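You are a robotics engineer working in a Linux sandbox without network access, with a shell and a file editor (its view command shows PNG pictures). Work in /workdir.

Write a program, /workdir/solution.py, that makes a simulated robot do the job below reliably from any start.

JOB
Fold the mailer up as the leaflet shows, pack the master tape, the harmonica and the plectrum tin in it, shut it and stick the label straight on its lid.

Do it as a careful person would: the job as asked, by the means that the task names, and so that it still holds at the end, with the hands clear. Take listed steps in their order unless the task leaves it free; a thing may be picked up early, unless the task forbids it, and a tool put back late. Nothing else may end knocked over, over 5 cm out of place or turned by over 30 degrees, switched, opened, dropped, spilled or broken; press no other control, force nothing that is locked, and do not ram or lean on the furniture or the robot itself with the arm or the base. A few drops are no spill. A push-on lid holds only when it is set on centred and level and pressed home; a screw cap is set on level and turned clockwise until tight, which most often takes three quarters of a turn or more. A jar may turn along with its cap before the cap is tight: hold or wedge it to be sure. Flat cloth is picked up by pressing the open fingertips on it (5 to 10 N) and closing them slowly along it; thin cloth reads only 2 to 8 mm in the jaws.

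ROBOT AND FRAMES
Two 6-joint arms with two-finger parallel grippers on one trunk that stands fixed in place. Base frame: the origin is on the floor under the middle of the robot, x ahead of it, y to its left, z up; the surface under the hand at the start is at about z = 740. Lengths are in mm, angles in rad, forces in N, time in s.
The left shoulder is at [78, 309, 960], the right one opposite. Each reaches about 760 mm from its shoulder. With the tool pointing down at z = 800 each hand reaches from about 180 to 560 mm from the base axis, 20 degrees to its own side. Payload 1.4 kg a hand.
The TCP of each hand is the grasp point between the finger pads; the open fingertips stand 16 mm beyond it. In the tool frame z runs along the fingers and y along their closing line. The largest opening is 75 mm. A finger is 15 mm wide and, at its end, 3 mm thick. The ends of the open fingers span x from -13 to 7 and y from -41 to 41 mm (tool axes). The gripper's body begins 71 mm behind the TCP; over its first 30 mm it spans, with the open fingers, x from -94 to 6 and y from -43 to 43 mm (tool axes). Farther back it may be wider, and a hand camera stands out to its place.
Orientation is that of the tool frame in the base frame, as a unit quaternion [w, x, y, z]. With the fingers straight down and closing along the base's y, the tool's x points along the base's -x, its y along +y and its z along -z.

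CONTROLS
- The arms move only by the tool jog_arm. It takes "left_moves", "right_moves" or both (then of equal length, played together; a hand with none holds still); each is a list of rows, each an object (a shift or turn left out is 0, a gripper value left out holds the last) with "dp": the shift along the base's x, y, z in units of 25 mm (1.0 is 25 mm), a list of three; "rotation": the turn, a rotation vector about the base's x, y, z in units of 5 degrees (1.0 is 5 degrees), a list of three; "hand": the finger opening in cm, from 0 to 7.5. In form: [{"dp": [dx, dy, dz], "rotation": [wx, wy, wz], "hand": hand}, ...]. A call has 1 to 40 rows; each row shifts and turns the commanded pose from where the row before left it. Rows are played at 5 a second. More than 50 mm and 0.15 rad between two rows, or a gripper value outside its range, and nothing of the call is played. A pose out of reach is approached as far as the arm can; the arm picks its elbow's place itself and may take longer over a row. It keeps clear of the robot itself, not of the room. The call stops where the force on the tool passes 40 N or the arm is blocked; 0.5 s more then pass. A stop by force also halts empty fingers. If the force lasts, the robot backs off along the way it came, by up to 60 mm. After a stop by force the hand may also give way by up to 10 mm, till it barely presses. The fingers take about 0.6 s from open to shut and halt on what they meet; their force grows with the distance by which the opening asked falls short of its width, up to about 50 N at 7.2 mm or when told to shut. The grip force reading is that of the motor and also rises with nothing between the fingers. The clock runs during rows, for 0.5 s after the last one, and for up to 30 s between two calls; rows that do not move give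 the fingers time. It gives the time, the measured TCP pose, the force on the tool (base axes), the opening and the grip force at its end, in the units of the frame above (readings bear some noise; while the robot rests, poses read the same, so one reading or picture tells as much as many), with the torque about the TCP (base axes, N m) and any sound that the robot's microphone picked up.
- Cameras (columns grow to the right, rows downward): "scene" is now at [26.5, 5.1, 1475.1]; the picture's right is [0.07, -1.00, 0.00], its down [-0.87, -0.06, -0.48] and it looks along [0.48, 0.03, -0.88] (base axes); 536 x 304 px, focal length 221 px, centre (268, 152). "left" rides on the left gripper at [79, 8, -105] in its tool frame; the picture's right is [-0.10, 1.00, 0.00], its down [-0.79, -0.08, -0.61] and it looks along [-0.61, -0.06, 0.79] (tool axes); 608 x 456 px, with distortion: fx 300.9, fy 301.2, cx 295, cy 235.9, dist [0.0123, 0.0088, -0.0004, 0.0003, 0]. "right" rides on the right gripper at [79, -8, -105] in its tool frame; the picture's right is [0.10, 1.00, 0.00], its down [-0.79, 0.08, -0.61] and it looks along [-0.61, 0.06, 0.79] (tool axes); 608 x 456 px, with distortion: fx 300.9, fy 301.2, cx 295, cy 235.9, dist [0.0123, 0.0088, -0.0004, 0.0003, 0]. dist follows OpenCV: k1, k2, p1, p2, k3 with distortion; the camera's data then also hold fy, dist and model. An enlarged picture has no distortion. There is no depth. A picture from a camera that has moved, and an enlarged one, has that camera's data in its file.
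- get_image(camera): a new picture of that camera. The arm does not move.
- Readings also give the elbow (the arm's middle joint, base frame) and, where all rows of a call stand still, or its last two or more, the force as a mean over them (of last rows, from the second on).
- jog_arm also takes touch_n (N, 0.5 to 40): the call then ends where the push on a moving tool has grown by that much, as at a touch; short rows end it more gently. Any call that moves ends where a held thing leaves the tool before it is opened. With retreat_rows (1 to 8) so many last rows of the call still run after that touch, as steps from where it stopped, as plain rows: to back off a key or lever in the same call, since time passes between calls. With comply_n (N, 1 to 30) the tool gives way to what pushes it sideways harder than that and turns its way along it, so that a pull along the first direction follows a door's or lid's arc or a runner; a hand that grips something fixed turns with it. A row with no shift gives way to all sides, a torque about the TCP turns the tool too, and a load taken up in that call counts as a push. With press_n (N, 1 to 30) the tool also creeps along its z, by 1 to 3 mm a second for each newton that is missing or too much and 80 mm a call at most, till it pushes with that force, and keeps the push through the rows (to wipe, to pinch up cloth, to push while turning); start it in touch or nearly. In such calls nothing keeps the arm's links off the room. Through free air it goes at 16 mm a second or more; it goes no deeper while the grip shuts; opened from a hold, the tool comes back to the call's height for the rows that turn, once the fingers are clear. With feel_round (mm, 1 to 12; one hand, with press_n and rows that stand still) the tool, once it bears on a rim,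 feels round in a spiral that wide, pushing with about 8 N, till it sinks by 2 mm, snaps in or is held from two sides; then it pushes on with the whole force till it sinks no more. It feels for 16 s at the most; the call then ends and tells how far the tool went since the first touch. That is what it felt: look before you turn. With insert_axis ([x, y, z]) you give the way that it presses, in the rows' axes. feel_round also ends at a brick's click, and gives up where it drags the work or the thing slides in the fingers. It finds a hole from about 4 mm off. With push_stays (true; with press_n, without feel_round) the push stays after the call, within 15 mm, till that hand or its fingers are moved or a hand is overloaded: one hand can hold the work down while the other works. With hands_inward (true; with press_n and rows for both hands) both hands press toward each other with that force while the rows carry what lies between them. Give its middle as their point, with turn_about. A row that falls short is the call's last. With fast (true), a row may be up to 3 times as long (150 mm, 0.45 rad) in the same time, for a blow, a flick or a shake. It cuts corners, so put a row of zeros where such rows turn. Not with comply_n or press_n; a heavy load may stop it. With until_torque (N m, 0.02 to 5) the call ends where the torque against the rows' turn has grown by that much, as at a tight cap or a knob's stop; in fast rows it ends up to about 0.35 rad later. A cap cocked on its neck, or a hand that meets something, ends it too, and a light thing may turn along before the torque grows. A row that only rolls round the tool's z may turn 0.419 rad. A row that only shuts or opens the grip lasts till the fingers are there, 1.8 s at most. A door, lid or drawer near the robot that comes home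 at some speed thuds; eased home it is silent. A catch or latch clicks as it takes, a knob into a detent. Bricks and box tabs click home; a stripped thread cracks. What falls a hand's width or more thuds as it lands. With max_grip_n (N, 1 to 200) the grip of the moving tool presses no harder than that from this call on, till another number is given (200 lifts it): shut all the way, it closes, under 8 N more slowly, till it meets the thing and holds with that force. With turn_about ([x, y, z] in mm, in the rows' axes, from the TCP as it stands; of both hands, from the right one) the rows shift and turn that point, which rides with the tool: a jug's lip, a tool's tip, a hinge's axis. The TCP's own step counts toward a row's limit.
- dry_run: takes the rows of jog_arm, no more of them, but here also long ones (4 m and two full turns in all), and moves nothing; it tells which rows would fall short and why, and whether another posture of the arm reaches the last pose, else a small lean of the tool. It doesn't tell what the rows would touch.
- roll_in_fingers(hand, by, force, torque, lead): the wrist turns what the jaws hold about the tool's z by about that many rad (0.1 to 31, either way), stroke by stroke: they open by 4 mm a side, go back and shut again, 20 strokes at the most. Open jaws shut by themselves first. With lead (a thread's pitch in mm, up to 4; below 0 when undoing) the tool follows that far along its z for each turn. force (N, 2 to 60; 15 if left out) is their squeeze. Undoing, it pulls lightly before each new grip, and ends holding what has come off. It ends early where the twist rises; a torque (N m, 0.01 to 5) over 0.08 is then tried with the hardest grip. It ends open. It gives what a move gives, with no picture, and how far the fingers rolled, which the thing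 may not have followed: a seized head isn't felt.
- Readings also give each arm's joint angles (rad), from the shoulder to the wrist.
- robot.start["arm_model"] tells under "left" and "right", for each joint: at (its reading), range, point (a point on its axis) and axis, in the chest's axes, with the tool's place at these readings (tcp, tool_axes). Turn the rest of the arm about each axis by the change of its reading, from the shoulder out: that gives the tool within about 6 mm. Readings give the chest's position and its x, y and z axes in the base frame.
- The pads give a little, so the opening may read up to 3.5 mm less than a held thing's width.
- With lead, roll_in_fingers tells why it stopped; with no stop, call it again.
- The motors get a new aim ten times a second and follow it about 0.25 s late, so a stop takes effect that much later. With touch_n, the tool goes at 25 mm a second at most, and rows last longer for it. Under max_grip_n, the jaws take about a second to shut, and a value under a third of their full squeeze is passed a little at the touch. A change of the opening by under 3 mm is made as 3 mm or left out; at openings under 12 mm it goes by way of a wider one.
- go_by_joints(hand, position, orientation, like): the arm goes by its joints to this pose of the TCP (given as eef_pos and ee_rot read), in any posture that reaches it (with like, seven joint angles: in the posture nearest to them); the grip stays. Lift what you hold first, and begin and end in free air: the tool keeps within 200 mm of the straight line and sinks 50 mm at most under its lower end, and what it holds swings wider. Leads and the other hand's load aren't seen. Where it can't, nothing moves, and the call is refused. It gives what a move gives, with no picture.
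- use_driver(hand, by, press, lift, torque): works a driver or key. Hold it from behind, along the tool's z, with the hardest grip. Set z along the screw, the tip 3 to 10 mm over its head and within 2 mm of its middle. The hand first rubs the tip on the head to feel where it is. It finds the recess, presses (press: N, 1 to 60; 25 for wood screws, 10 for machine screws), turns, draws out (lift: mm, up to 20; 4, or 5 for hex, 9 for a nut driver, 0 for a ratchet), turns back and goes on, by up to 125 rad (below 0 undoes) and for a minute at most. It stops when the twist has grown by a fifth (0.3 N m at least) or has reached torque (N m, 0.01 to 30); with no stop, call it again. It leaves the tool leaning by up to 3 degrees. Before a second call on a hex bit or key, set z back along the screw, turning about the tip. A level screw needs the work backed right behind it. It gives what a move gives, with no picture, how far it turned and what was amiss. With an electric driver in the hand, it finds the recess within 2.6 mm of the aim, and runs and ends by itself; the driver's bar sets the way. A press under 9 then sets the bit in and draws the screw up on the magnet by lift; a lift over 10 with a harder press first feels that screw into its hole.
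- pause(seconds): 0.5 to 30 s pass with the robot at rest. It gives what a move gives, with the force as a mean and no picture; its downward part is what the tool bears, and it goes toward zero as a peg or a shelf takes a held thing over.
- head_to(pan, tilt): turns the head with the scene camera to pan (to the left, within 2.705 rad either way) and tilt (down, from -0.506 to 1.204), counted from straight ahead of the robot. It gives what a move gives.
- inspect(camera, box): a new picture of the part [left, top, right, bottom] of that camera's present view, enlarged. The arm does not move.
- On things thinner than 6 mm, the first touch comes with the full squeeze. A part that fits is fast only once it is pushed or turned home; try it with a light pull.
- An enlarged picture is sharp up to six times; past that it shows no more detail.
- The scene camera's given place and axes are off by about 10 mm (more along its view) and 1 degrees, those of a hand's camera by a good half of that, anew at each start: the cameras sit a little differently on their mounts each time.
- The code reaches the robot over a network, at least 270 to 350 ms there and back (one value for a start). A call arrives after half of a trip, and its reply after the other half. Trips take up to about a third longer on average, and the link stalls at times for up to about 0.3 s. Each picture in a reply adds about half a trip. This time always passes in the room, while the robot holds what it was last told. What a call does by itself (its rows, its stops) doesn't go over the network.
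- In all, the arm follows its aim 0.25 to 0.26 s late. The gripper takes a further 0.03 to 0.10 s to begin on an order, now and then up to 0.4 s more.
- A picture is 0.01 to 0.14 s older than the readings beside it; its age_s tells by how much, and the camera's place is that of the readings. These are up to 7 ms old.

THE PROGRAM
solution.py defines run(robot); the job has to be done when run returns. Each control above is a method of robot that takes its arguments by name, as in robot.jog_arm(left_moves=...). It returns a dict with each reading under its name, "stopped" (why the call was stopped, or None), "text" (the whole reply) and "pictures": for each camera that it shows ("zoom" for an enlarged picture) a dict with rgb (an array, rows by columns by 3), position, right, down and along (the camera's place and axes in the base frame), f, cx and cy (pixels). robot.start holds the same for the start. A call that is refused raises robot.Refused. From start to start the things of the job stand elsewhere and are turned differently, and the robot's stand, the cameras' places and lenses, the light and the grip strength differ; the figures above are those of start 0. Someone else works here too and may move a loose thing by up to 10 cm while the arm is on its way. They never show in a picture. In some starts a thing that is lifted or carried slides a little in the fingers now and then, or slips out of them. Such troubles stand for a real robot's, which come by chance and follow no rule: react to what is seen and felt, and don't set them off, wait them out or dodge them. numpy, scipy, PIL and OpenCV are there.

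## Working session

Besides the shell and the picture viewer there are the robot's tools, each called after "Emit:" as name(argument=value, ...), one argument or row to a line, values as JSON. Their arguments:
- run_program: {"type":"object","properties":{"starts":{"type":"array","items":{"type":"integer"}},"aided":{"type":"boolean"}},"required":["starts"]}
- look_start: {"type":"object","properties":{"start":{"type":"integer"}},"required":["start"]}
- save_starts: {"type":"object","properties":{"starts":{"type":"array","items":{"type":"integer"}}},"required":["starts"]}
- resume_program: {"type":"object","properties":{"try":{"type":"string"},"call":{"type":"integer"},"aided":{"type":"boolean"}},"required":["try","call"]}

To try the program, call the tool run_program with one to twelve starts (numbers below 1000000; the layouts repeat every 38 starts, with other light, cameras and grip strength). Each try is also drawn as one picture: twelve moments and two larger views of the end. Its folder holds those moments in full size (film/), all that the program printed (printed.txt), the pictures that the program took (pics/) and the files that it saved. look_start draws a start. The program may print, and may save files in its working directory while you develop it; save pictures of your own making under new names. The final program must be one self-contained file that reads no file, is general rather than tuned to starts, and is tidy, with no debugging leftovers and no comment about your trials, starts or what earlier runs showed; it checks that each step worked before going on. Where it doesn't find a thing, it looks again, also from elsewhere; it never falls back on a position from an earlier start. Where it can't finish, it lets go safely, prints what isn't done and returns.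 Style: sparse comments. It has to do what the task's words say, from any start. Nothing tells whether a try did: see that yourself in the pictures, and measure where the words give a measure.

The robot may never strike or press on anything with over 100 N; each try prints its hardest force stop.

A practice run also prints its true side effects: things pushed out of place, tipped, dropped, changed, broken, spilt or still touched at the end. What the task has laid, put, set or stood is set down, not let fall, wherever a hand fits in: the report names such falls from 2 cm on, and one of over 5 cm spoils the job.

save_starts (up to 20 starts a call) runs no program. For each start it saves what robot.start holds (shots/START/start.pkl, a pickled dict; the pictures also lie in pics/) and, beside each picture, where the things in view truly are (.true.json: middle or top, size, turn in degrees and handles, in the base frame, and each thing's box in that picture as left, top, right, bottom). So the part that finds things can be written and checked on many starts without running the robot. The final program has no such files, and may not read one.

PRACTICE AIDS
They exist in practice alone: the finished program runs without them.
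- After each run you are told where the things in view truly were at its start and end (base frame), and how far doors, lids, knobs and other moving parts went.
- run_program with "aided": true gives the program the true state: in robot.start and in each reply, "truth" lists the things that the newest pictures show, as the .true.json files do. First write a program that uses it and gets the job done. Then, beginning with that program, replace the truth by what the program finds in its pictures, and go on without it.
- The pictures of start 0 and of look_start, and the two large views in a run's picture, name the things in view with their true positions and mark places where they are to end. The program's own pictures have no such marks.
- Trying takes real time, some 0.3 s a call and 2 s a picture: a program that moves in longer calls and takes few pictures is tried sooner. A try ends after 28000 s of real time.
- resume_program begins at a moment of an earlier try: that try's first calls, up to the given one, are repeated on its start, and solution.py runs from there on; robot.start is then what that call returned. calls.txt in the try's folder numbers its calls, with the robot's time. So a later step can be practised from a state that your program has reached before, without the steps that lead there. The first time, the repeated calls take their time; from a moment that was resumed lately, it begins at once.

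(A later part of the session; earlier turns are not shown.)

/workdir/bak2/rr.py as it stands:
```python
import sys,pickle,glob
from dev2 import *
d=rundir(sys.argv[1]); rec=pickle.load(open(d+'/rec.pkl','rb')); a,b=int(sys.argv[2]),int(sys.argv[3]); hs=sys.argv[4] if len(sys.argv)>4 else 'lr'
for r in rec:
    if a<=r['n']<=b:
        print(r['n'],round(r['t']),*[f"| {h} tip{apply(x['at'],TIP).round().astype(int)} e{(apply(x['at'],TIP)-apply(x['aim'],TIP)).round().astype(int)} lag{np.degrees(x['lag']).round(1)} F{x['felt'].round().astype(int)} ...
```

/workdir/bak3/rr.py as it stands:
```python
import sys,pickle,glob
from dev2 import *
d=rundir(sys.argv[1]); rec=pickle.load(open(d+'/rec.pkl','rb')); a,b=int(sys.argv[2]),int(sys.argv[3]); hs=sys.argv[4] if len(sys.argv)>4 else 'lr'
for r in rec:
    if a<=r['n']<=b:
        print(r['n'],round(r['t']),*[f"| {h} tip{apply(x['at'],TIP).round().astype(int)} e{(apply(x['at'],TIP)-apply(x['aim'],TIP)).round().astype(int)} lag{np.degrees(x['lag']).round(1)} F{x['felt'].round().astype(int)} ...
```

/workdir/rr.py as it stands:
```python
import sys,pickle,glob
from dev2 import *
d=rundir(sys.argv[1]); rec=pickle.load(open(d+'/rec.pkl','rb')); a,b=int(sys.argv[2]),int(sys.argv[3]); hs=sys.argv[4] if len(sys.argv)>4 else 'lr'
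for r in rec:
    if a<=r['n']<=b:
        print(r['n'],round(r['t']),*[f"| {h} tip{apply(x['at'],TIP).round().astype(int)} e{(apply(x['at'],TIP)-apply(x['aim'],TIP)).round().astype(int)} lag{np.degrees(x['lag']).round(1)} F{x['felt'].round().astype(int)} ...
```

```bash
cd /workdir && tail -5 runs/082_start100/log.txt | cut -c1-200; echo; F='s/ (fear|bear|outer|top|inner)L=[-0-9.]+//g'; grep -B7 -A3 FAILED runs/082_start103/log.txt | grep -v travel | sed -E "$F" | cut -c1-210; echo; grep -B9 -A1 STOPPED runs/082_start111/log.txt | grep -v travel | sed -E "$F" | cut -c1-250; echo; grep '^place\|^passing\|^aside\|FAILED\|^==\|^spots\|^locate' runs/082_start108/log.txt | sed -E 's/ sd .*//' | cut -c1-150 | head -70
```

```text
  File "/workdir/lid.py", line 38, in fold_tuck
    rig.lead(R, [(at(angle), push(angle, force)) for angle, force in steps], L, speed=9)
    ~~~~~~~~^^^^^^^^^^^^^^^^^^^^^^^^^^^^^^^^^^^^^^^^^^^^^^^^^^^^^^^^^^^^^^^^^^^^^^^^^^^^
TypeError: Rehearsal.lead() takes 3 positional arguments but 4 were given


sweep (60, 130, -22, 25, 0, 0) @407,-19,0,-175 back=61.1 front=0.7 lid=-0.8 bearR=-0.8 fearR=0.2
locate [394.8 -27.2] -176.4 {'back': 62, 'lid': -2, 'front': 66} moved [ 1.5 15.7  0. ] sd [1.4 1.2 0.2 0.9 1.2 1.5] 805 1120
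locate [395.2 -27.5] -176.41 {'back': 62, 'lid': -3, 'front': 1} moved [ 1.1 16.  -0. ] sd [1.2 1.2 0.2 0.8 1.2 0.6] 979 1061
   truth [407.0, -19.0, 741.0] -175.0 @407,-19,0,-175 back=61.1 front=0.7 wingL=0.2 lid=-0.8 bearR=-0.8 fearR=0.2 tuck=-1.2
FAILED a panel did not stay folded ['front_wall:104', 'check_folds:91'] @407,-19,0,-175 back=61.1 front=0.7 wingL=0.2 lid=-0.8 bearR=-0.8 fearR=0.2 tuck=-1.2
locate [394.9 -28. ] -176.44 {} moved [ 0.4  0.5 -0. ] sd [1.2 1.1 0.2] 989 1069

locate [371.3 -41.1] -110.38 {} moved [0.9 0.1 0. ] sd [1.  1.  0.2] 610 637
locate [366.2 -19. ] -139.93 {} moved [-3.6  4.6  9.7] sd [1.3 1.2 0.2] 987 1022
   truth [366.0, -23.0, 742.0] -139.0 @366,-23,1,-139 bearR=0.3
spots 6 6 [ 35 -85   2] [ 30 255   2] 12.88 11.68 256.98
locate [365.9 -19.5] -139.85 {} moved [0.6 0.2 0.1] sd [1.1 1.  0.2] 526 549
STOPPED 128 stopped in row 20 (right hand): the force on the tool passed its limit at 40 N (the readings are from after the stop); the commanded pose is now the measured one
FAILED stopped in row 20 (right hand): the force on the tool passed its limit at 40 N (the readings are from after the stop); the commanded pose is now the measured one ['back_wall:96', 'bring:81', 'slide_blank:164', 'slide:157', 'drag:189', 'move:64

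== look
locate [408.  -84.6] -93.43 {} moved [0.  0.2 0. ]
locate [408.  -84.7] -93.43 {} moved [ 0.1 -0.  -0. ]
== back
place 595 [363.  11.] -171.0 room 25
passing 38.01
spots 5 10 [-85 -85   2] [85 85  2] 16.72 14.92 179.86
locate [409.6 -85.3] -93.46 {} moved [ 0.5  1.6 -0. ]
locate [380.7 -44.5] -127.42 {} moved [0.7 9.1 4.8]
spots 6 6 [ 35 -85   2] [ 80 185   2] 19.8 16.88 199.79
locate [381.2 -46.3] -127.35 {} moved [1.1 1.5 0.1]
locate [364.9   5.2] -159.86 {} moved [-1.   6.1 11.1]
spots 3 3 [ 35 -85   2] [-30 255   2] 23.9 16.25 296.82
locate [364.7   4.3] -159.85 {} moved [0.5 0.8 0. ]
locate [365.8  10.1] -168.18 {} moved [-2.6  1.3  2.8]
locate [365.6   9.6] -168.04 {} moved [0.3 0.4 0.1]
locate [365.2   9.3] -168.22 {'back': 83, 'lid': 0} moved [ 0.7  0.6 -0. ]
locate [365.5   9.2] -168.23 {'back': 5, 'lid': 0} moved [ 0.5  0.8 -0. ]
== front
place 595 [408. -69.] 174.0 room 25
passing 209.01
locate [365.9   8.8] -168.19 {} moved [-0.6  0.7  0. ]
locate [419.9 -75.3] -171.79 {} moved [-12.5   5.   14.2]
locate [419.6 -75.3] -171.63 {} moved [ 0.3 -0.   0.2]
locate [413.8 -70.9] -172.24 {} moved [-6.   1.3 13.8]
locate [412.6 -70.8] -172.05 {} moved [ 1.2 -0.3  0.2]
locate [413.3 -70.8] -172.23 {} moved [-5.5  1.2 13.8]
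locate [413.2 -71.4] -172.19 {} moved [0.2 0.6 0. ]
locate [413.4 -70.8] -172.24 {} moved [-5.5  1.3 13.8]
locate [413.2 -71.1] -172.14 {} moved [0.2 0.3 0.1]
locate [411.8 -70.1] -172.34 {} moved [-3.9  0.7 13.7]
locate [411.8 -70.4] -172.17 {} moved [0.1 0.2 0.2]
locate [412.1 -69.9] -172.33 {} moved [-4.2  0.5 13.7]
locate [411.4 -71. ] -172.29 {} moved [0.9 1.  0. ]
locate [410.4 -69. ] -172.47 {} moved [-2.4 -0.2 13.5]
locate [409.8 -69.6] -172.35 {} moved [0.6 0.5 0.1]
locate [408.4 -70. ] -172.6 {} moved [-0.5  0.9 13.4]
locate [408.8 -70. ] -172.44 {} moved [-0.4  0.1  0.2]
locate [418.7 -66.3] -172.97 {} moved [-10.4  -3.8  13. ]
locate [418.9 -66.4] -172.84 {} moved [-0.2  0.2  0.1]
locate [408.8 -72.2] -173.47 {} moved [-1.1  3.1 12.5]
locate [409.2 -71.9] -173.24 {} moved [-0.5 -0.2  0.2]
locate [410.3 -69.4] -173.5 {} moved [-2.3  0.2 12.5]
locate [410.4 -69.8] -173.3 {} moved [-0.1  0.3  0.2]
locate [407.9 -68.8] -173.57 {} moved [ 0.1 -0.2 12.4]
FAILED the mailer could not be slid into place ['front_wall:102', 'bring:82'] @414,-73,0,-174 back=74.4 wingL=-1.2 lid=-0.2 bearR=-4.0 tuck=-1.2
locate [408.1 -68.6] -173.58 {} moved [-0.1 -0.2 -0. ]
place 595 [408. -69.] 174.0 room 25
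passing 197.69
locate [408.2 -68.9] -173.43 {} moved [-0.1  0.3  0.2]
locate [418.6 -73.8] -174.13 {} moved [-11.    3.7  11.9]
locate [418.6 -73.9] -173.96 {} moved [0.  0.1 0.2]
locate [415.  -70.9] -174.25 {} moved [-7.2  1.2 11.8]
locate [414.9 -71.1] -174.09 {} moved [0.1 0.1 0.2]
locate [413.8 -70.7] -174.26 {} moved [-5.9  1.  11.7]
locate [413.7 -71. ] -174.13 {} moved [0.1 0.3 0.1]
locate [412.2 -69.3] -174.38 {} moved [-4.2 -0.2 11.6]
locate [412. -69.] -174.14 {} moved [ 0.2 -0.2  0.2]
locate [412.  -69.5] -174.38 {} moved [-4.   0.  11.6]
locate [411.9 -69.5] -174.18 {} moved [0.  0.1 0.2]
locate [411.6 -69.4] -174.36 {} moved [-3.7 -0.  11.6]
locate [411.6 -69.2] -174.15 {} moved [ 0.  -0.1  0.2]
locate [410.3 -68.9] -174.41 {} moved [-2.3 -0.4 11.6]
locate [410.1 -69.1] -174.25 {} moved [0.3 0.2 0.2]
locate [407.1 -68.2] -174.46 {} moved [ 1.  -0.7 11.5]
locate [406.7 -67.7] -174.32 {} moved [ 0.4 -0.6  0.1]
locate [420.6 -73.3] -175.22 {} moved [-13.    3.   10.8]
locate [420.9 -73.3] -175.02 {} moved [-0.3  0.   0.2]
locate [415.8 -72.1] -175.43 {} moved [-8.1  2.3 10.6]
locate [415.6 -72.2] -175.26 {} moved [0.2 0.1 0.2]
```

```bash
cd /workdir && F='s/ (fear|bear|outer|top|inner|wing)[LR]=[-0-9.]+//g'; grep -B16 -m1 FAILED runs/082_start103/log.txt | grep -v travel | head -11| sed -E "$F" | cut -c1-170; python3 rr.py 082_start111 126 130;  grep -A3 STOPPED runs/082_start111/log.txt | tail -3 | sed -E "$F" | cut -c200-400; grep -h '^rocked\|^held @' runs/08[12]*/log.txt | sed -E "$F; s/ (tuck|lid)=[-0-9.]+//g" | paste - - | cut -c1-120
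```

```text
place 1 [395.3 -11.5] -176.41 room 25
locate [395.  -11.1] -176.28 {} moved [ 0.3 -0.3  0.1] sd [1.5 1.2 0.2] 388 549
rocked @407,-3,5,-175 front=0.2 lid=-0.8 tuck=-1.2
held @407,-19,0,-175 back=61.1 front=0.7 lid=-0.8
  TIGHT 137 hands 24 joint margins [43.5 66.6]
sweep (141, 56, -22, 55, 0, 10) @407,-19,0,-175 back=61.1 front=0.7
sweep (60, 130, -22, 25, 0, 0) @407,-19,0,-175 back=61.1 front=0.7 lid=-0.8
locate [394.8 -27.2] -176.4 {'back': 62, 'lid': -2, 'front': 66} moved [ 1.5 15.7  0. ] sd [1.4 1.2 0.2 0.9 1.2 1.5] 805 1120
locate [395.2 -27.5] -176.41 {'back': 62, 'lid': -3, 'front': 1} moved [ 1.1 16.  -0. ] sd [1.2 1.2 0.2 0.8 1.2 0.6] 979 1061
   truth [407.0, -19.0, 741.0] -175.0 @407,-19,0,-175 back=61.1 front=0.7 lid=-0.8 tuck=-1.2
FAILED a panel did not stay folded ['front_wall:104', 'check_folds:91'] @407,-19,0,-175 back=61.1 front=0.7 lid=-0.8 tuck=-1.2
126 270 | l tip[282  26 756] e[-3  2  0] lag[-0.1  1.1  0.5 -1.9 -0.8  0.7] F[ 0 -1  2] p[0 0 0] | r tip[ 503 -235  753] e[-4 -2 -3] lag[ 0.4  1.2  0.1 -1.5 -0.8  0.6] F[ 1 -1  1] p[0 0 0]
127 273 | l tip[282  25 741] e[-2  1 -1] lag[ 0.2  3.3  0.5  1.7  5.9 -1.1] F[ 0  2 12] p[  0   0 -11] | r tip[ 505 -236  740] e[-2 -3 -2] lag[ 0.5  3.8  1.   7.5  3.2 -1. ] F[-2 -1 11] p[  0   0 -11]
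128 277 | l tip[324  77 742] e[0 0 0] lag[0. 0. 0. 0. 0. 0.] F[0 2 4] p[0 0 0] | r tip[ 355 -272  740] e[0 0 0] lag[0. 0. 0. 0. 0. 0.] F[ 1 -3  5] p[0 0 0]
129 279 | l tip[323  76 743] e[-1 -1  0] lag[-0.1  0.  -0.   0.1  0.1  0.1] F[0 1 2] p[0 0 0] | r tip[ 355 -272  740] e[0 0 0] lag[ 0.  -0.2 -0.   0.   0.  -0.4] F[ 1 -1  2] p[0 0 0]
130 281 | l tip[323  76 743] e[-1 -1  0] lag[-0.1  0.  -0.1  0.2  0.2  0.1] F[0 0 2] p[0 0 0] | r tip[ 339 -308  802] e[-1 -3 -5] lag[-0.3 -1.  -1.5  1.9 -0.5 -1.2] F[ 0  1 -2] p[0 0 0]
slide_blank:164', 'slide:157', 'drag:189', 'move:64', 'play:33', 'play:100', 'give_up:113'] @369,-12,1,-165


rocked @410,0,17,-175 back=66.5	held @411,1,0,-176 back=66.1 front=16.9
rocked @414,22,15,173 back=66.4	held @415,23,0,172 back=66.0 front=17.0
rocked @404,32,17,-175 back=66.5	held @405,33,0,-175 back=66.3 front=18.5
rocked @418,25,17,-173	held @419,26,1,-174 back=66.2 front=17.4
rocked @414,-17,17,179	held @414,-15,0,179 back=65.5 front=14.3
rocked @413,-66,16,176 back=66.3	held @414,-65,1,176 back=65.7 front=13.7
rocked @413,-23,16,179 back=66.7	held @415,-22,0,179 back=66.5 front=16.0
rocked @425,-28,17,180 back=65.5	held @425,-27,2,179 back=65.0 front=13.4
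rocked @432,-30,16,179 back=66.4	held @433,-29,0,179 back=66.1 front=15.3
rocked @427,36,16,-179 back=66.5 front=0.2	held @427,36,1,180 back=66.0 front=16.4
rocked @409,3,16,-175 back=66.7	held @410,4,0,-175 back=66.6 front=17.2
rocked @408,23,16,178 back=66.7	held @408,24,0,178 back=66.3 front=17.0
rocked @410,15,17,-177 back=66.3	held @411,17,1,-177 back=65.9 front=17.4
rocked @420,26,17,-179 back=66.0	held @421,27,4,180 back=65.6 front=13.8
rocked @407,-3,5,-175 front=0.2	held @407,-19,0,-175 back=61.1 front=0.7
rocked @409,-45,47,-175 back=61.1 front=0.7	held @408,-22,0,-176 back=64.1 front=14.4
rocked @407,-54,17,-173 back=66.3	held @409,-53,0,-175 back=65.8 front=15.5
rocked @402,26,17,-179 back=66.2	held @403,28,2,-180 back=65.8 front=15.7
rocked @410,-82,18,-177 back=66.9 front=0.2	held @411,-80,0,-178 back=66.5 front=16.5
rocked @414,33,16,179 back=66.6	held @415,33,0,178 back=66.3 front=17.9
rocked @412,-75,16,-177 back=66.6	held @413,-74,1,-177 back=66.1 front=14.9
rocked @409,-30,16,-180 back=65.7	held @411,-30,1,179 back=65.2 front=16.0
rocked @397,-74,16,-175 back=67.0	held @399,-74,0,-176 back=66.6 front=14.5
rocked @407,23,16,-175 back=66.4	held @408,24,0,-176 back=66.2 front=17.8
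rocked @417,-43,18,-176 back=66.4	held @419,-43,0,-177 back=65.9 front=14.7
```

```bash
cd /workdir && ls && wc -l *.py | tail -60 && cat solution.py && grep -n "class Rehearsal" -A60 plan.py
```

```text
__pycache__
an1.pkl
an1.py
an10.py
an11.py
an12.py
an2.py
an3.py
an4.py
an5.py
an6.py
an7.py
an8.py
an9.py
arm.py
b1.py
b2.py
bak1
bak2
bak3
bak4
bak5
c1.py
c2.py
c3.py
c4.py
c5.py
cal.py
check.py
d1.py
d2.py
d3.py
d4.py
d5.py
dev.py
dev2.py
devrun.py
draw.py
ed.py
ends.sh
f1.py
f2.py
f3.py
fake.py
foot.py
geo.py
job.py
kin.py
label.py
layouts.py
lg.sh
lid.py
model.py
mont.py
o1.txt
o2.txt
opt.py
p1.py
p2.py
p3.py
p4.py
p5.py
pack.py
pics
plan.py
r1.py
recs.py
rect.py
rig.py
room.py
rr.py
runs
see.py
shots
solution.py
start0
start21.py
sv.py
t1.py
t2.py
t3.py
t4.py
t5.py
t6.py
t7.py
task.py
tv.py
view
w1.py
w2.py
w3.py
w4.py
w5.py
w6.py
w7.py
w8.py
x1.py
x2.py
x3.py
    23 d3.py
     9 d4.py
     8 d5.py
    68 dev.py
    67 dev2.py
    25 devrun.py
     7 draw.py
     4 ed.py
    41 f1.py
    19 f2.py
    17 f3.py
    50 fake.py
    54 foot.py
    22 geo.py
   291 job.py
    95 kin.py
    99 label.py
    26 layouts.py
   108 lid.py
   224 model.py
    19 mont.py
    16 opt.py
    25 p1.py
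     7 p2.py
    23 p3.py
    13 p4.py
    18 p5.py
   133 pack.py
   190 plan.py
    10 r1.py
     6 recs.py
    23 rect.py
   248 rig.py
   108 room.py
     6 rr.py
    68 see.py
     4 solution.py
     6 start21.py
    10 sv.py
    18 t1.py
    25 t2.py
    11 t3.py
    11 t4.py
     8 t5.py
    15 t6.py
    15 t7.py
   302 task.py
     7 tv.py
    19 w1.py
    25 w2.py
    24 w3.py
    29 w4.py
    15 w5.py
    13 w6.py
    26 w7.py
    10 w8.py
    37 x1.py
    31 x2.py
    12 x3.py
  3588 total
import sys; sys.path.insert(0,'/workdir')
from devrun import *
def run(robot):
    main(robot)
52:class Rehearsal:
53-    """Stands in for the rig: moves nothing, and keeps the least room that a piece of work leaves."""
54-
55-    def __init__(self, rig, m, tree, needed):
56-        vars(self).update(vars(rig), things=dict(rig.things), m=m, tree=tree, needed=needed, room=ROOM, heard=0)
57-        self.left, self.right = self.arms = [copy(a) for a in rig.arms]
58-        for a in self.arms:
59-            a.__class__ = Phantom
60-
61-    @property
62-    def clicks(self):
63-        self.heard += 2
64-        return self.heard
65-
66-    def angles(self): return ''
67-    def zoom(self, *a, **k): pass
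68-    look = show = watch = zoom
69-
70-    def note(self, room):
71-        self.room = min(self.room, room)
72-        if self.room <= self.needed:
73-            raise Cramped
74-
75-    def move(self, goals, grip=None, push=None, **_):
76-        for a, opening in (grip or {}).items():
77-            self.grip(a, np.max(opening))
78-        for a, poses in goals.items():
79-            poses, pushes = np.reshape(poses, (-1, 4, 4)), np.reshape((push or {}).get(a, a.push), (-1, 3))
80-            for i, T in enumerate(poses):
81-                a.aim, a.push = T, pushes[min(i, len(pushes) - 1)]
82-                self.note(room_at(self.tree, a, T, a.opening, a.push))
83-
84-    def travel(self, a, goal, _, opening=None, **__):
85-        self.move({a: goal}, {a: a.opening if opening is None else opening}, {a: 0 * UP})
86-
87-    def lead(self, a, steps, **_):
88-        self.move({a: [T for T, _ in steps]}, push={a: [F for _, F in steps]})
89-
90-    def grip(self, a, opening, *_, **__):
91-        a.opening = max(opening, 5)
92-
93-
94-def choose(rig, m, work, options, things=None):
95-    """Rehearse the work for (cost, arguments) options; returns the arguments that leave most room for their cost, and that room."""
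96-    tree, best = cKDTree(obstacles(rig) if things is None else things), (-np.inf, None, None)
97-    for cost, arguments in sorted(options, key=lambda o: o[0]):
98-        if ROOM - cost <= best[0]:
99-            break
100-        trial = Rehearsal(rig, Mailer(m.T, m.angles), tree, best[0] + cost)
101-        try:
102-            work(trial, trial.m, *arguments)
103-            best = (trial.room - cost, arguments, trial.room)
104-        except Cramped:
105-            pass
106-    return best[1:]
107-
108-
109-def places(x, y, yaw):
110-    return [(np.linalg.norm((dx, dy / 2, 4 * turn)) / 8, level(x + dx, y + dy, yaw + turn))
111-            for dx, dy, turn in product(range(-45, 46, 15), range(-160, 161, 20), (-10, -5, 0, 5, 10))]
112-
```

```bash
cd /workdir && cat kin.py model.py
```

```text
import numpy as np
from scipy.spatial.transform import Rotation as Rot

SIDE = {'left': 1, 'right': -1}
Q_LOW = np.array([-2.583, -1.536, 0.035, -1.536, 0.035, -2.059])
Q_HIGH = np.array([3.019, 2.059, 3.054, 1.536, 3.107, 2.059])


def unit(v):
    v = np.asarray(v, float)
    return v / np.linalg.norm(v)


def rot(axis, deg):
    return Rot.from_rotvec(unit(axis) * np.radians(deg)).as_matrix()


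def rx(a):
    c, s = np.cos(a), np.sin(a)
    return np.array([[1, 0, 0], [0, c, -s], [0, s, c]])


def ry(a):
    c, s = np.cos(a), np.sin(a)
    return np.array([[c, 0, s], [0, 1, 0], [-s, 0, c]])


def rz(a):
    c, s = np.cos(a), np.sin(a)
    return np.array([[c, -s, 0], [s, c, 0], [0, 0, 1]])


def pose(p, R=None):
    T = np.eye(4)
    T[:3, 3] = p
    if R is not None:
        T[:3, :3] = R
    return T


def apply(T, p):
    return np.asarray(p, float) @ T[:3, :3].T + T[:3, 3]


def inv(T):
    return pose(-T[:3, :3].T @ T[:3, 3], T[:3, :3].T)


def rotvec(R):
    return Rot.from_matrix(R).as_rotvec()


def turn(v):
    return Rot.from_rotvec(v).as_matrix()


def tool_axes(z, x):
    z = unit(z)
    x = unit(np.asarray(x, float) - z * np.dot(x, z))
    return np.column_stack([x, np.cross(z, x), z])


def chain(hand, q):
    """Joint points, joint axes and the tool pose for six joint angles."""
    s = SIDE[hand]
    steps = [((60, 300 * s, 960), rz, -s * q[0], (0, 0, -s)),
             ((20, 0, 0), ry, q[1], (0, 1, 0)),
             ((0, 0, 264), ry, q[2] - np.pi / 2, (0, 1, 0)),
             ((245, 0, 60), ry, q[3] - np.pi / 2, (0, 1, 0)),
             ((0, 0, -74), rx, s * (q[4] - np.pi / 2), (s, 0, 0)),
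             ((0, 0, -35.3), rz, s * q[5], (0, 0, s))]
    p, R, points, axes = np.zeros(3), np.eye(3), [], []
    for shift, f, angle, axis in steps:
        p = p + R @ shift
        R = R @ f(angle)
        points.append(p)
        axes.append(R @ axis)
    return np.array(points), np.array(axes), pose(p + R @ (-44, 0, -131), R @ np.diag([-1., 1, -1]))


def ik(hand, T):
    """Joint angles for a tool pose and the margin (rad) to the nearest limit."""
    s = SIDE[hand]
    w = apply(T, (-44, 0, -166.3)) - (60, 300 * s, 960)
    heading = np.arctan2(w[1], w[0])
    M = rz(-heading) @ T[:3, :3] @ np.diag([-1., 1, -1])
    pitch, yaw, roll = np.arctan2(M[0, 2], M[2, 2]), -np.arcsin(np.clip(M[1, 2], -1, 1)), np.arctan2(M[1, 0], M[1, 1])
    a, b = np.hypot(w[0], w[1]) - 20 + 74 * np.sin(pitch), w[2] + 74 * np.cos(pitch)
    fore, d = np.hypot(245, 60), np.hypot(a, b)
    c = (d * d - 264 ** 2 - fore ** 2) / (2 * 264 * fore)
    bend = np.arccos(np.clip(c, -1, 1))
    q1 = np.arctan2(a, b) - np.arctan2(fore * np.sin(bend), 264 + fore * np.cos(bend))
    q2 = bend + np.arctan2(60, 245)
    q = np.array([-s * heading, q1, q2, pitch + np.pi - q1 - q2, np.pi / 2 + s * yaw, s * roll])
    return q, min((q - Q_LOW).min(), (Q_HIGH - q).min(), bend if c < 1 else 1 - c)
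import cv2
from functools import cached_property, lru_cache
from scipy.ndimage import map_coordinates
from kin import *


def mirrored(points, sx=1, sy=1):
    return [(x * sx, y * sy) for x, y in points]


def both_sides(half):
    return half + mirrored(half[::-1], -1)


def both_ends(half):
    return half + mirrored(half[::-1], 1, -1)


def make_panels():
    """name: (parent, point on the crease, axis of the crease, outline); x to the right, y toward the lid."""
    panels = {
        'floor': (None, None, None, both_sides([(83.3, -56.5), (83.3, 56.5)])),
        'front': ('floor', (0, -56.5), (-1, 0), both_sides([(80, -56.5), (80, -127.4), (11, -127.4), (9.5, -122), (5.5, -118)])),
        'back': ('floor', (0, 56.5), (1, 0), both_sides([(80, 56.5), (80, 127.2)])),
        'lid': ('back', (0, 127.2), (1, 0), both_sides([(72.3, 127.2), (72.3, 237.2)])),
        'tuck': ('lid', (0, 237.2), (1, 0), both_sides([(67, 237.2), (67, 278), (64.5, 288), (59, 295), (52, 299.5), (43, 301.3)]))}
    ear = [(80, 59.2), (127.5, 59.2), (131.7, 63.5), (131.7, 109.5), (106.5, 123.5), (80, 125.4)]
    wing = [(72.3, 129.5), (83, 130.5), (93, 134.5), (105, 143), (118, 157), (133.2, 175.5), (133.2, 208), (72.3, 229.5)]
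    for s, n in ((-1, 'L'), (1, 'R')):
        for name, parent, x, outline in (
                ('outer', 'floor', 83.3, both_ends([(83.3, 56.5), (91, 57.9), (154.3, 57.9)])),
                ('top', 'outer' + n, 154.3, both_ends([(154.3, 53.7), (161.1, 53.6)])),
                ('inner', 'top' + n, 161.1, both_ends([(161.1, 53.6), (228.7, 50.8)])),
                ('fear', 'front', 80, mirrored(ear, 1, -1)), ('bear', 'back', 80, ear), ('wing', 'lid', 72.3, wing)):
            panels[name + n] = (parent, (s * x, 0), (0, -s), mirrored(outline, s))
    return panels


PANELS = make_panels()
CARD = 1.0


def panel_poses(angles):
    out = {'floor': pose((0, 0, CARD))}
    for name, (parent, point, axis, _) in PANELS.items():
        if parent:
            a = np.radians(angles.get(name, 0))
            R = rx(a * axis[0]) if axis[0] else ry(a * axis[1])
            p = np.array([*point, 0.])
            out[name] = out[parent] @ pose(p - R @ p, R)
    return out


def make_samples(step=4):
    out = {}
    for name, (_, _, _, outline) in PANELS.items():
        a = np.array(outline, float)
        b = np.roll(a, -1, 0)
        way = np.sign(np.sum(a[:, 0] * b[:, 1] - a[:, 1] * b[:, 0]))
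        rows = []
        for p, q in zip(a, b):
            n = int(np.linalg.norm(q - p) / step)
            d = unit(q - p)
            rows += [(*(p + (q - p) * (i + .5) / n), 0, *d * way, 0) for i in range(n)]
        out[name] = np.array(rows)
    return out


def make_cloud(outline, step=10):
    outline = np.array(outline, 'f4')
    lo, hi = outline.min(0), outline.max(0)
    xs, ys = (np.linspace(a, b, int((b - a) / step) + 2) for a, b in zip(lo, hi))
    return np.array([(x, y, 0) for x in xs for y in ys if cv2.pointPolygonTest(outline, (float(x), float(y)), True) > -3])


SAMPLES = make_samples()
CLOUDS = {name: make_cloud(panel[3]) for name, panel in PANELS.items()}


TINTS = {'wood': (0, 0), 'grey': (-.34, -.06), 'teal': (-1, .28), 'green': (-.74, .56), 'purple': (-.55, -.42), 'maroon': (-.05, -.5),
         'red': (1, -.62), 'yellow': (.75, .3), 'brown': (.62, -.05)}


class View:
    hidden = wood = None

    def __init__(self, pic):
        self.rgb = pic['rgb']
        self.T = pose(pic['position'], np.column_stack([pic['right'], pic['down'], pic['along']]))
        self.T[:3, :3] = Rot.from_matrix(self.T[:3, :3]).as_matrix()
        self.f = np.array([pic['f'], pic.get('fy', pic['f'])])
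        self.c = np.array([pic['cx'], pic['cy']]) - .5
        self.k = pic.get('dist', [0, 0, 0, 0, 0])
        self.size = self.rgb.shape[1::-1]
        smooth = cv2.GaussianBlur(self.rgb.astype('f4'), (0, 0), .8)
        r, g, b = np.moveaxis(smooth, -1, 0)
        self.smooth = smooth
        self.chroma = (g + b) / 2 - r
        self.teal = (self.chroma > .09 * (r + g + b) + 2) & (g - r > .09 * (r + g + b) + 2) & (b - r > .4 * (g - r))

    @cached_property
    def tint(self):
        r, g, b = np.moveaxis(np.log(self.smooth + 6), -1, 0)
        return np.stack([r - b, g - (r + b) / 2, (r + g + b) / 3], -1)

    def wood_tint(self, points):
        uv = self.project(points).reshape(-1, 2)
        x, y = uv[self.inside(uv)].round().astype(int).T
        r, g, b = self.smooth[y, x].T
        return np.median(self.tint[y, x][(r > g) & (g > b) & (r < 1.5 * g) & (r > 1.1 * b) & (r > 50) & (self.hidden[y, x] == 0)], 0)

    @cached_property
    def colours(self):
        tint = self.tint - self.wood
        nearest = np.argmin([np.sum((tint[..., :2] - t) ** 2 * (1, 2.5), -1) for t in TINTS.values()], 0)
        return np.select([(tint[..., 2] < -1.05) & (nearest < 2), (tint[..., 2] > -.42) & (nearest == 1)], [len(TINTS), len(TINTS) + 1], nearest)

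    def weighed(self, other=0., **weights):
        """A picture of weights, by the colour of each pixel; zero where an arm is in the way."""
        return np.array([weights.get(name, other) for name in (*TINTS, 'dark', 'white')], 'f4')[self.colours] * (self.hidden == 0)

    def project(self, points, T=None):
        c = apply(inv(self.T if T is None else T), points)
        xy = c[..., :2] / np.maximum(c[..., 2:], 10)
        r2 = np.minimum(np.sum(xy ** 2, -1, keepdims=True), 4)
        k1, k2, p1, p2 = self.k[:4]
        skew = 2 * xy * (xy @ (p2, p1))[..., None] + r2 * (p2, p1)
        return (xy * (1 + k1 * r2 + k2 * r2 ** 2) + skew) * self.f + self.c

    def rays(self, pixels):
        xy = (np.asarray(pixels, float) - self.c) / self.f
        r2 = np.sum(xy ** 2, -1, keepdims=True)
        xy = xy / (1 + self.k[0] * r2 + self.k[1] * r2 ** 2)
        return np.concatenate([xy, np.ones_like(r2)], -1) @ self.T[:3, :3].T

    def on_level(self, pixels, z):
        d = self.rays(pixels)
        return self.T[:3, 3] + d * ((z - self.T[2, 3]) / d[..., 2:])

    def sample(self, image, pixels, order=1):
        return map_coordinates(image, [pixels[..., 1], pixels[..., 0]], order=order, mode='nearest')

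    def inside(self, pixels, margin=2):
        return np.all((pixels > margin) & (pixels < np.array(self.size) - 1 - margin), -1)


def in_front(outline, camera):
    """The part of a polygon that lies in front of a camera."""
    depth, out = apply(inv(camera), outline)[:, 2] - 15, []
    for p, q, a, b in zip(outline, np.roll(outline, -1, 0), depth, np.roll(depth, -1)):
        out += [p] * int(a > 0) + ([p + (q - p) * a / (a - b)] if a * b < 0 else [])
    return np.array(out)


def silhouette(view, box, angles, T=None):
    mask = np.zeros(view.size[::-1], np.uint8)
    for name, P in panel_poses(angles).items():
        outline = in_front(apply(box @ P, [(x, y, 0) for x, y in PANELS[name][3]]), view.T if T is None else T)
        if len(outline):
            cv2.fillPoly(mask, [np.round(view.project(outline, T) * 8).astype(np.int32)], 1, shift=3)
    return mask


def find_edges(view, box, angles, reach, T=None, names=None):
    """Points of the model's outline, and where the teal ends beside each of them in the picture."""
    mask = silhouette(view, box, angles, T)
    found = {}
    steps = np.arange(-reach - 3, reach + 3.1, .5)
    for name, P in panel_poses(angles).items():
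        if names and name not in names:
            continue
        s = SAMPLES[name]
        uv = view.project(apply(box @ P, s[:, :3]), T)
        d = view.project(apply(box @ P, s[:, :3] + s[:, 3:]), T) - uv
        n = d[:, ::-1] * (1, -1) / (np.linalg.norm(d, axis=1, keepdims=True) + 1e-9)
        a, b = (view.sample(mask, uv + k * n, 0).astype(int) for k in (2.5, -2.5))
        n = n * (b - a)[:, None]
        ok = (a != b) & view.inside(uv) & (view.sample(mask, uv + 6 * n, 0) == 0) & (view.sample(view.hidden, uv, 0) == 0)
        if not ok.any():
            continue
        line = uv[ok, None] + steps[:, None] * n[ok, None]
        chroma, teal = view.sample(view.chroma, line), view.sample(view.teal.astype('f4'), line) > .5
        fall = (chroma[:, 4:-8] - chroma[:, 8:-4])
        good = teal[:, :-12] & ~teal[:, 12:] & view.inside(line[:, 12:]) & view.inside(line[:, :-12])
        good &= view.sample(view.hidden, line[:, 12:], 0) == 0
        i = np.argmax(fall * good / (1 + (steps[6:-6] / reach) ** 2), 1).clip(1, fall.shape[1] - 2)
        j = np.arange(len(i))
        lo, mid, hi = fall[j, i - 1], fall[j, i], fall[j, i + 1]
        shift = steps[6:-6][i] + .25 * np.clip((lo - hi) / np.minimum(lo - 2 * mid + hi, -1e-3), -2, 2)
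        keep = good[j, i] & (mid > 3)
        found[name] = (s[ok][keep, :3], n[ok][keep], (uv[ok] + shift[:, None] * n[ok])[keep], ok.sum())
    return found


def edge_errors(view, box, angles, edges, T=None):
    poses = panel_poses(angles)
    out = [np.sum((view.project(apply(box @ poses[name], p), T) - uv) * n, 1) for name, (p, n, uv, _) in edges.items()]
    return np.concatenate(out + [np.zeros(0)])


def fit(views, state, sigma, reaches=(16, 10, 6, 4, 3, 3), names=None):
    """Robust fit of parameters x; state(x) gives the box pose, its angles and the camera poses."""
    sigma = np.asarray(sigma, float)
    x = np.zeros(len(sigma))
    for reach in reaches:
        box, angles, cams = state(x * sigma)
        edges = [find_edges(v, box, angles, reach, T, names) for v, T in zip(views, cams)]

        def errors(y):
            box, angles, cams = state(y * sigma)
            return np.concatenate([edge_errors(v, box, angles, e, T) for v, e, T in zip(views, edges, cams)])
        for _ in range(3):
            e = errors(x)
            J = np.column_stack([(errors(x + .01 * d) - e) * 100 for d in np.eye(len(x))])
            w = .1 / (1 + (e / (reach / 3)) ** 2) ** 2 * (3 / reach) ** 2
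            H = J.T @ (J * w[:, None]) + np.eye(len(x))
            x = x - np.linalg.solve(H, J.T @ (w * e) + x)
    e = errors(x)
    total = sum(v[3] for d in edges for v in d.values())
    return x * sigma, np.linalg.inv(H) * np.outer(sigma, sigma), int(np.sum(np.abs(e) < 1.5)), total


def nudge(x):
    return pose(x[:3], turn(np.radians(x[3:6])))
```

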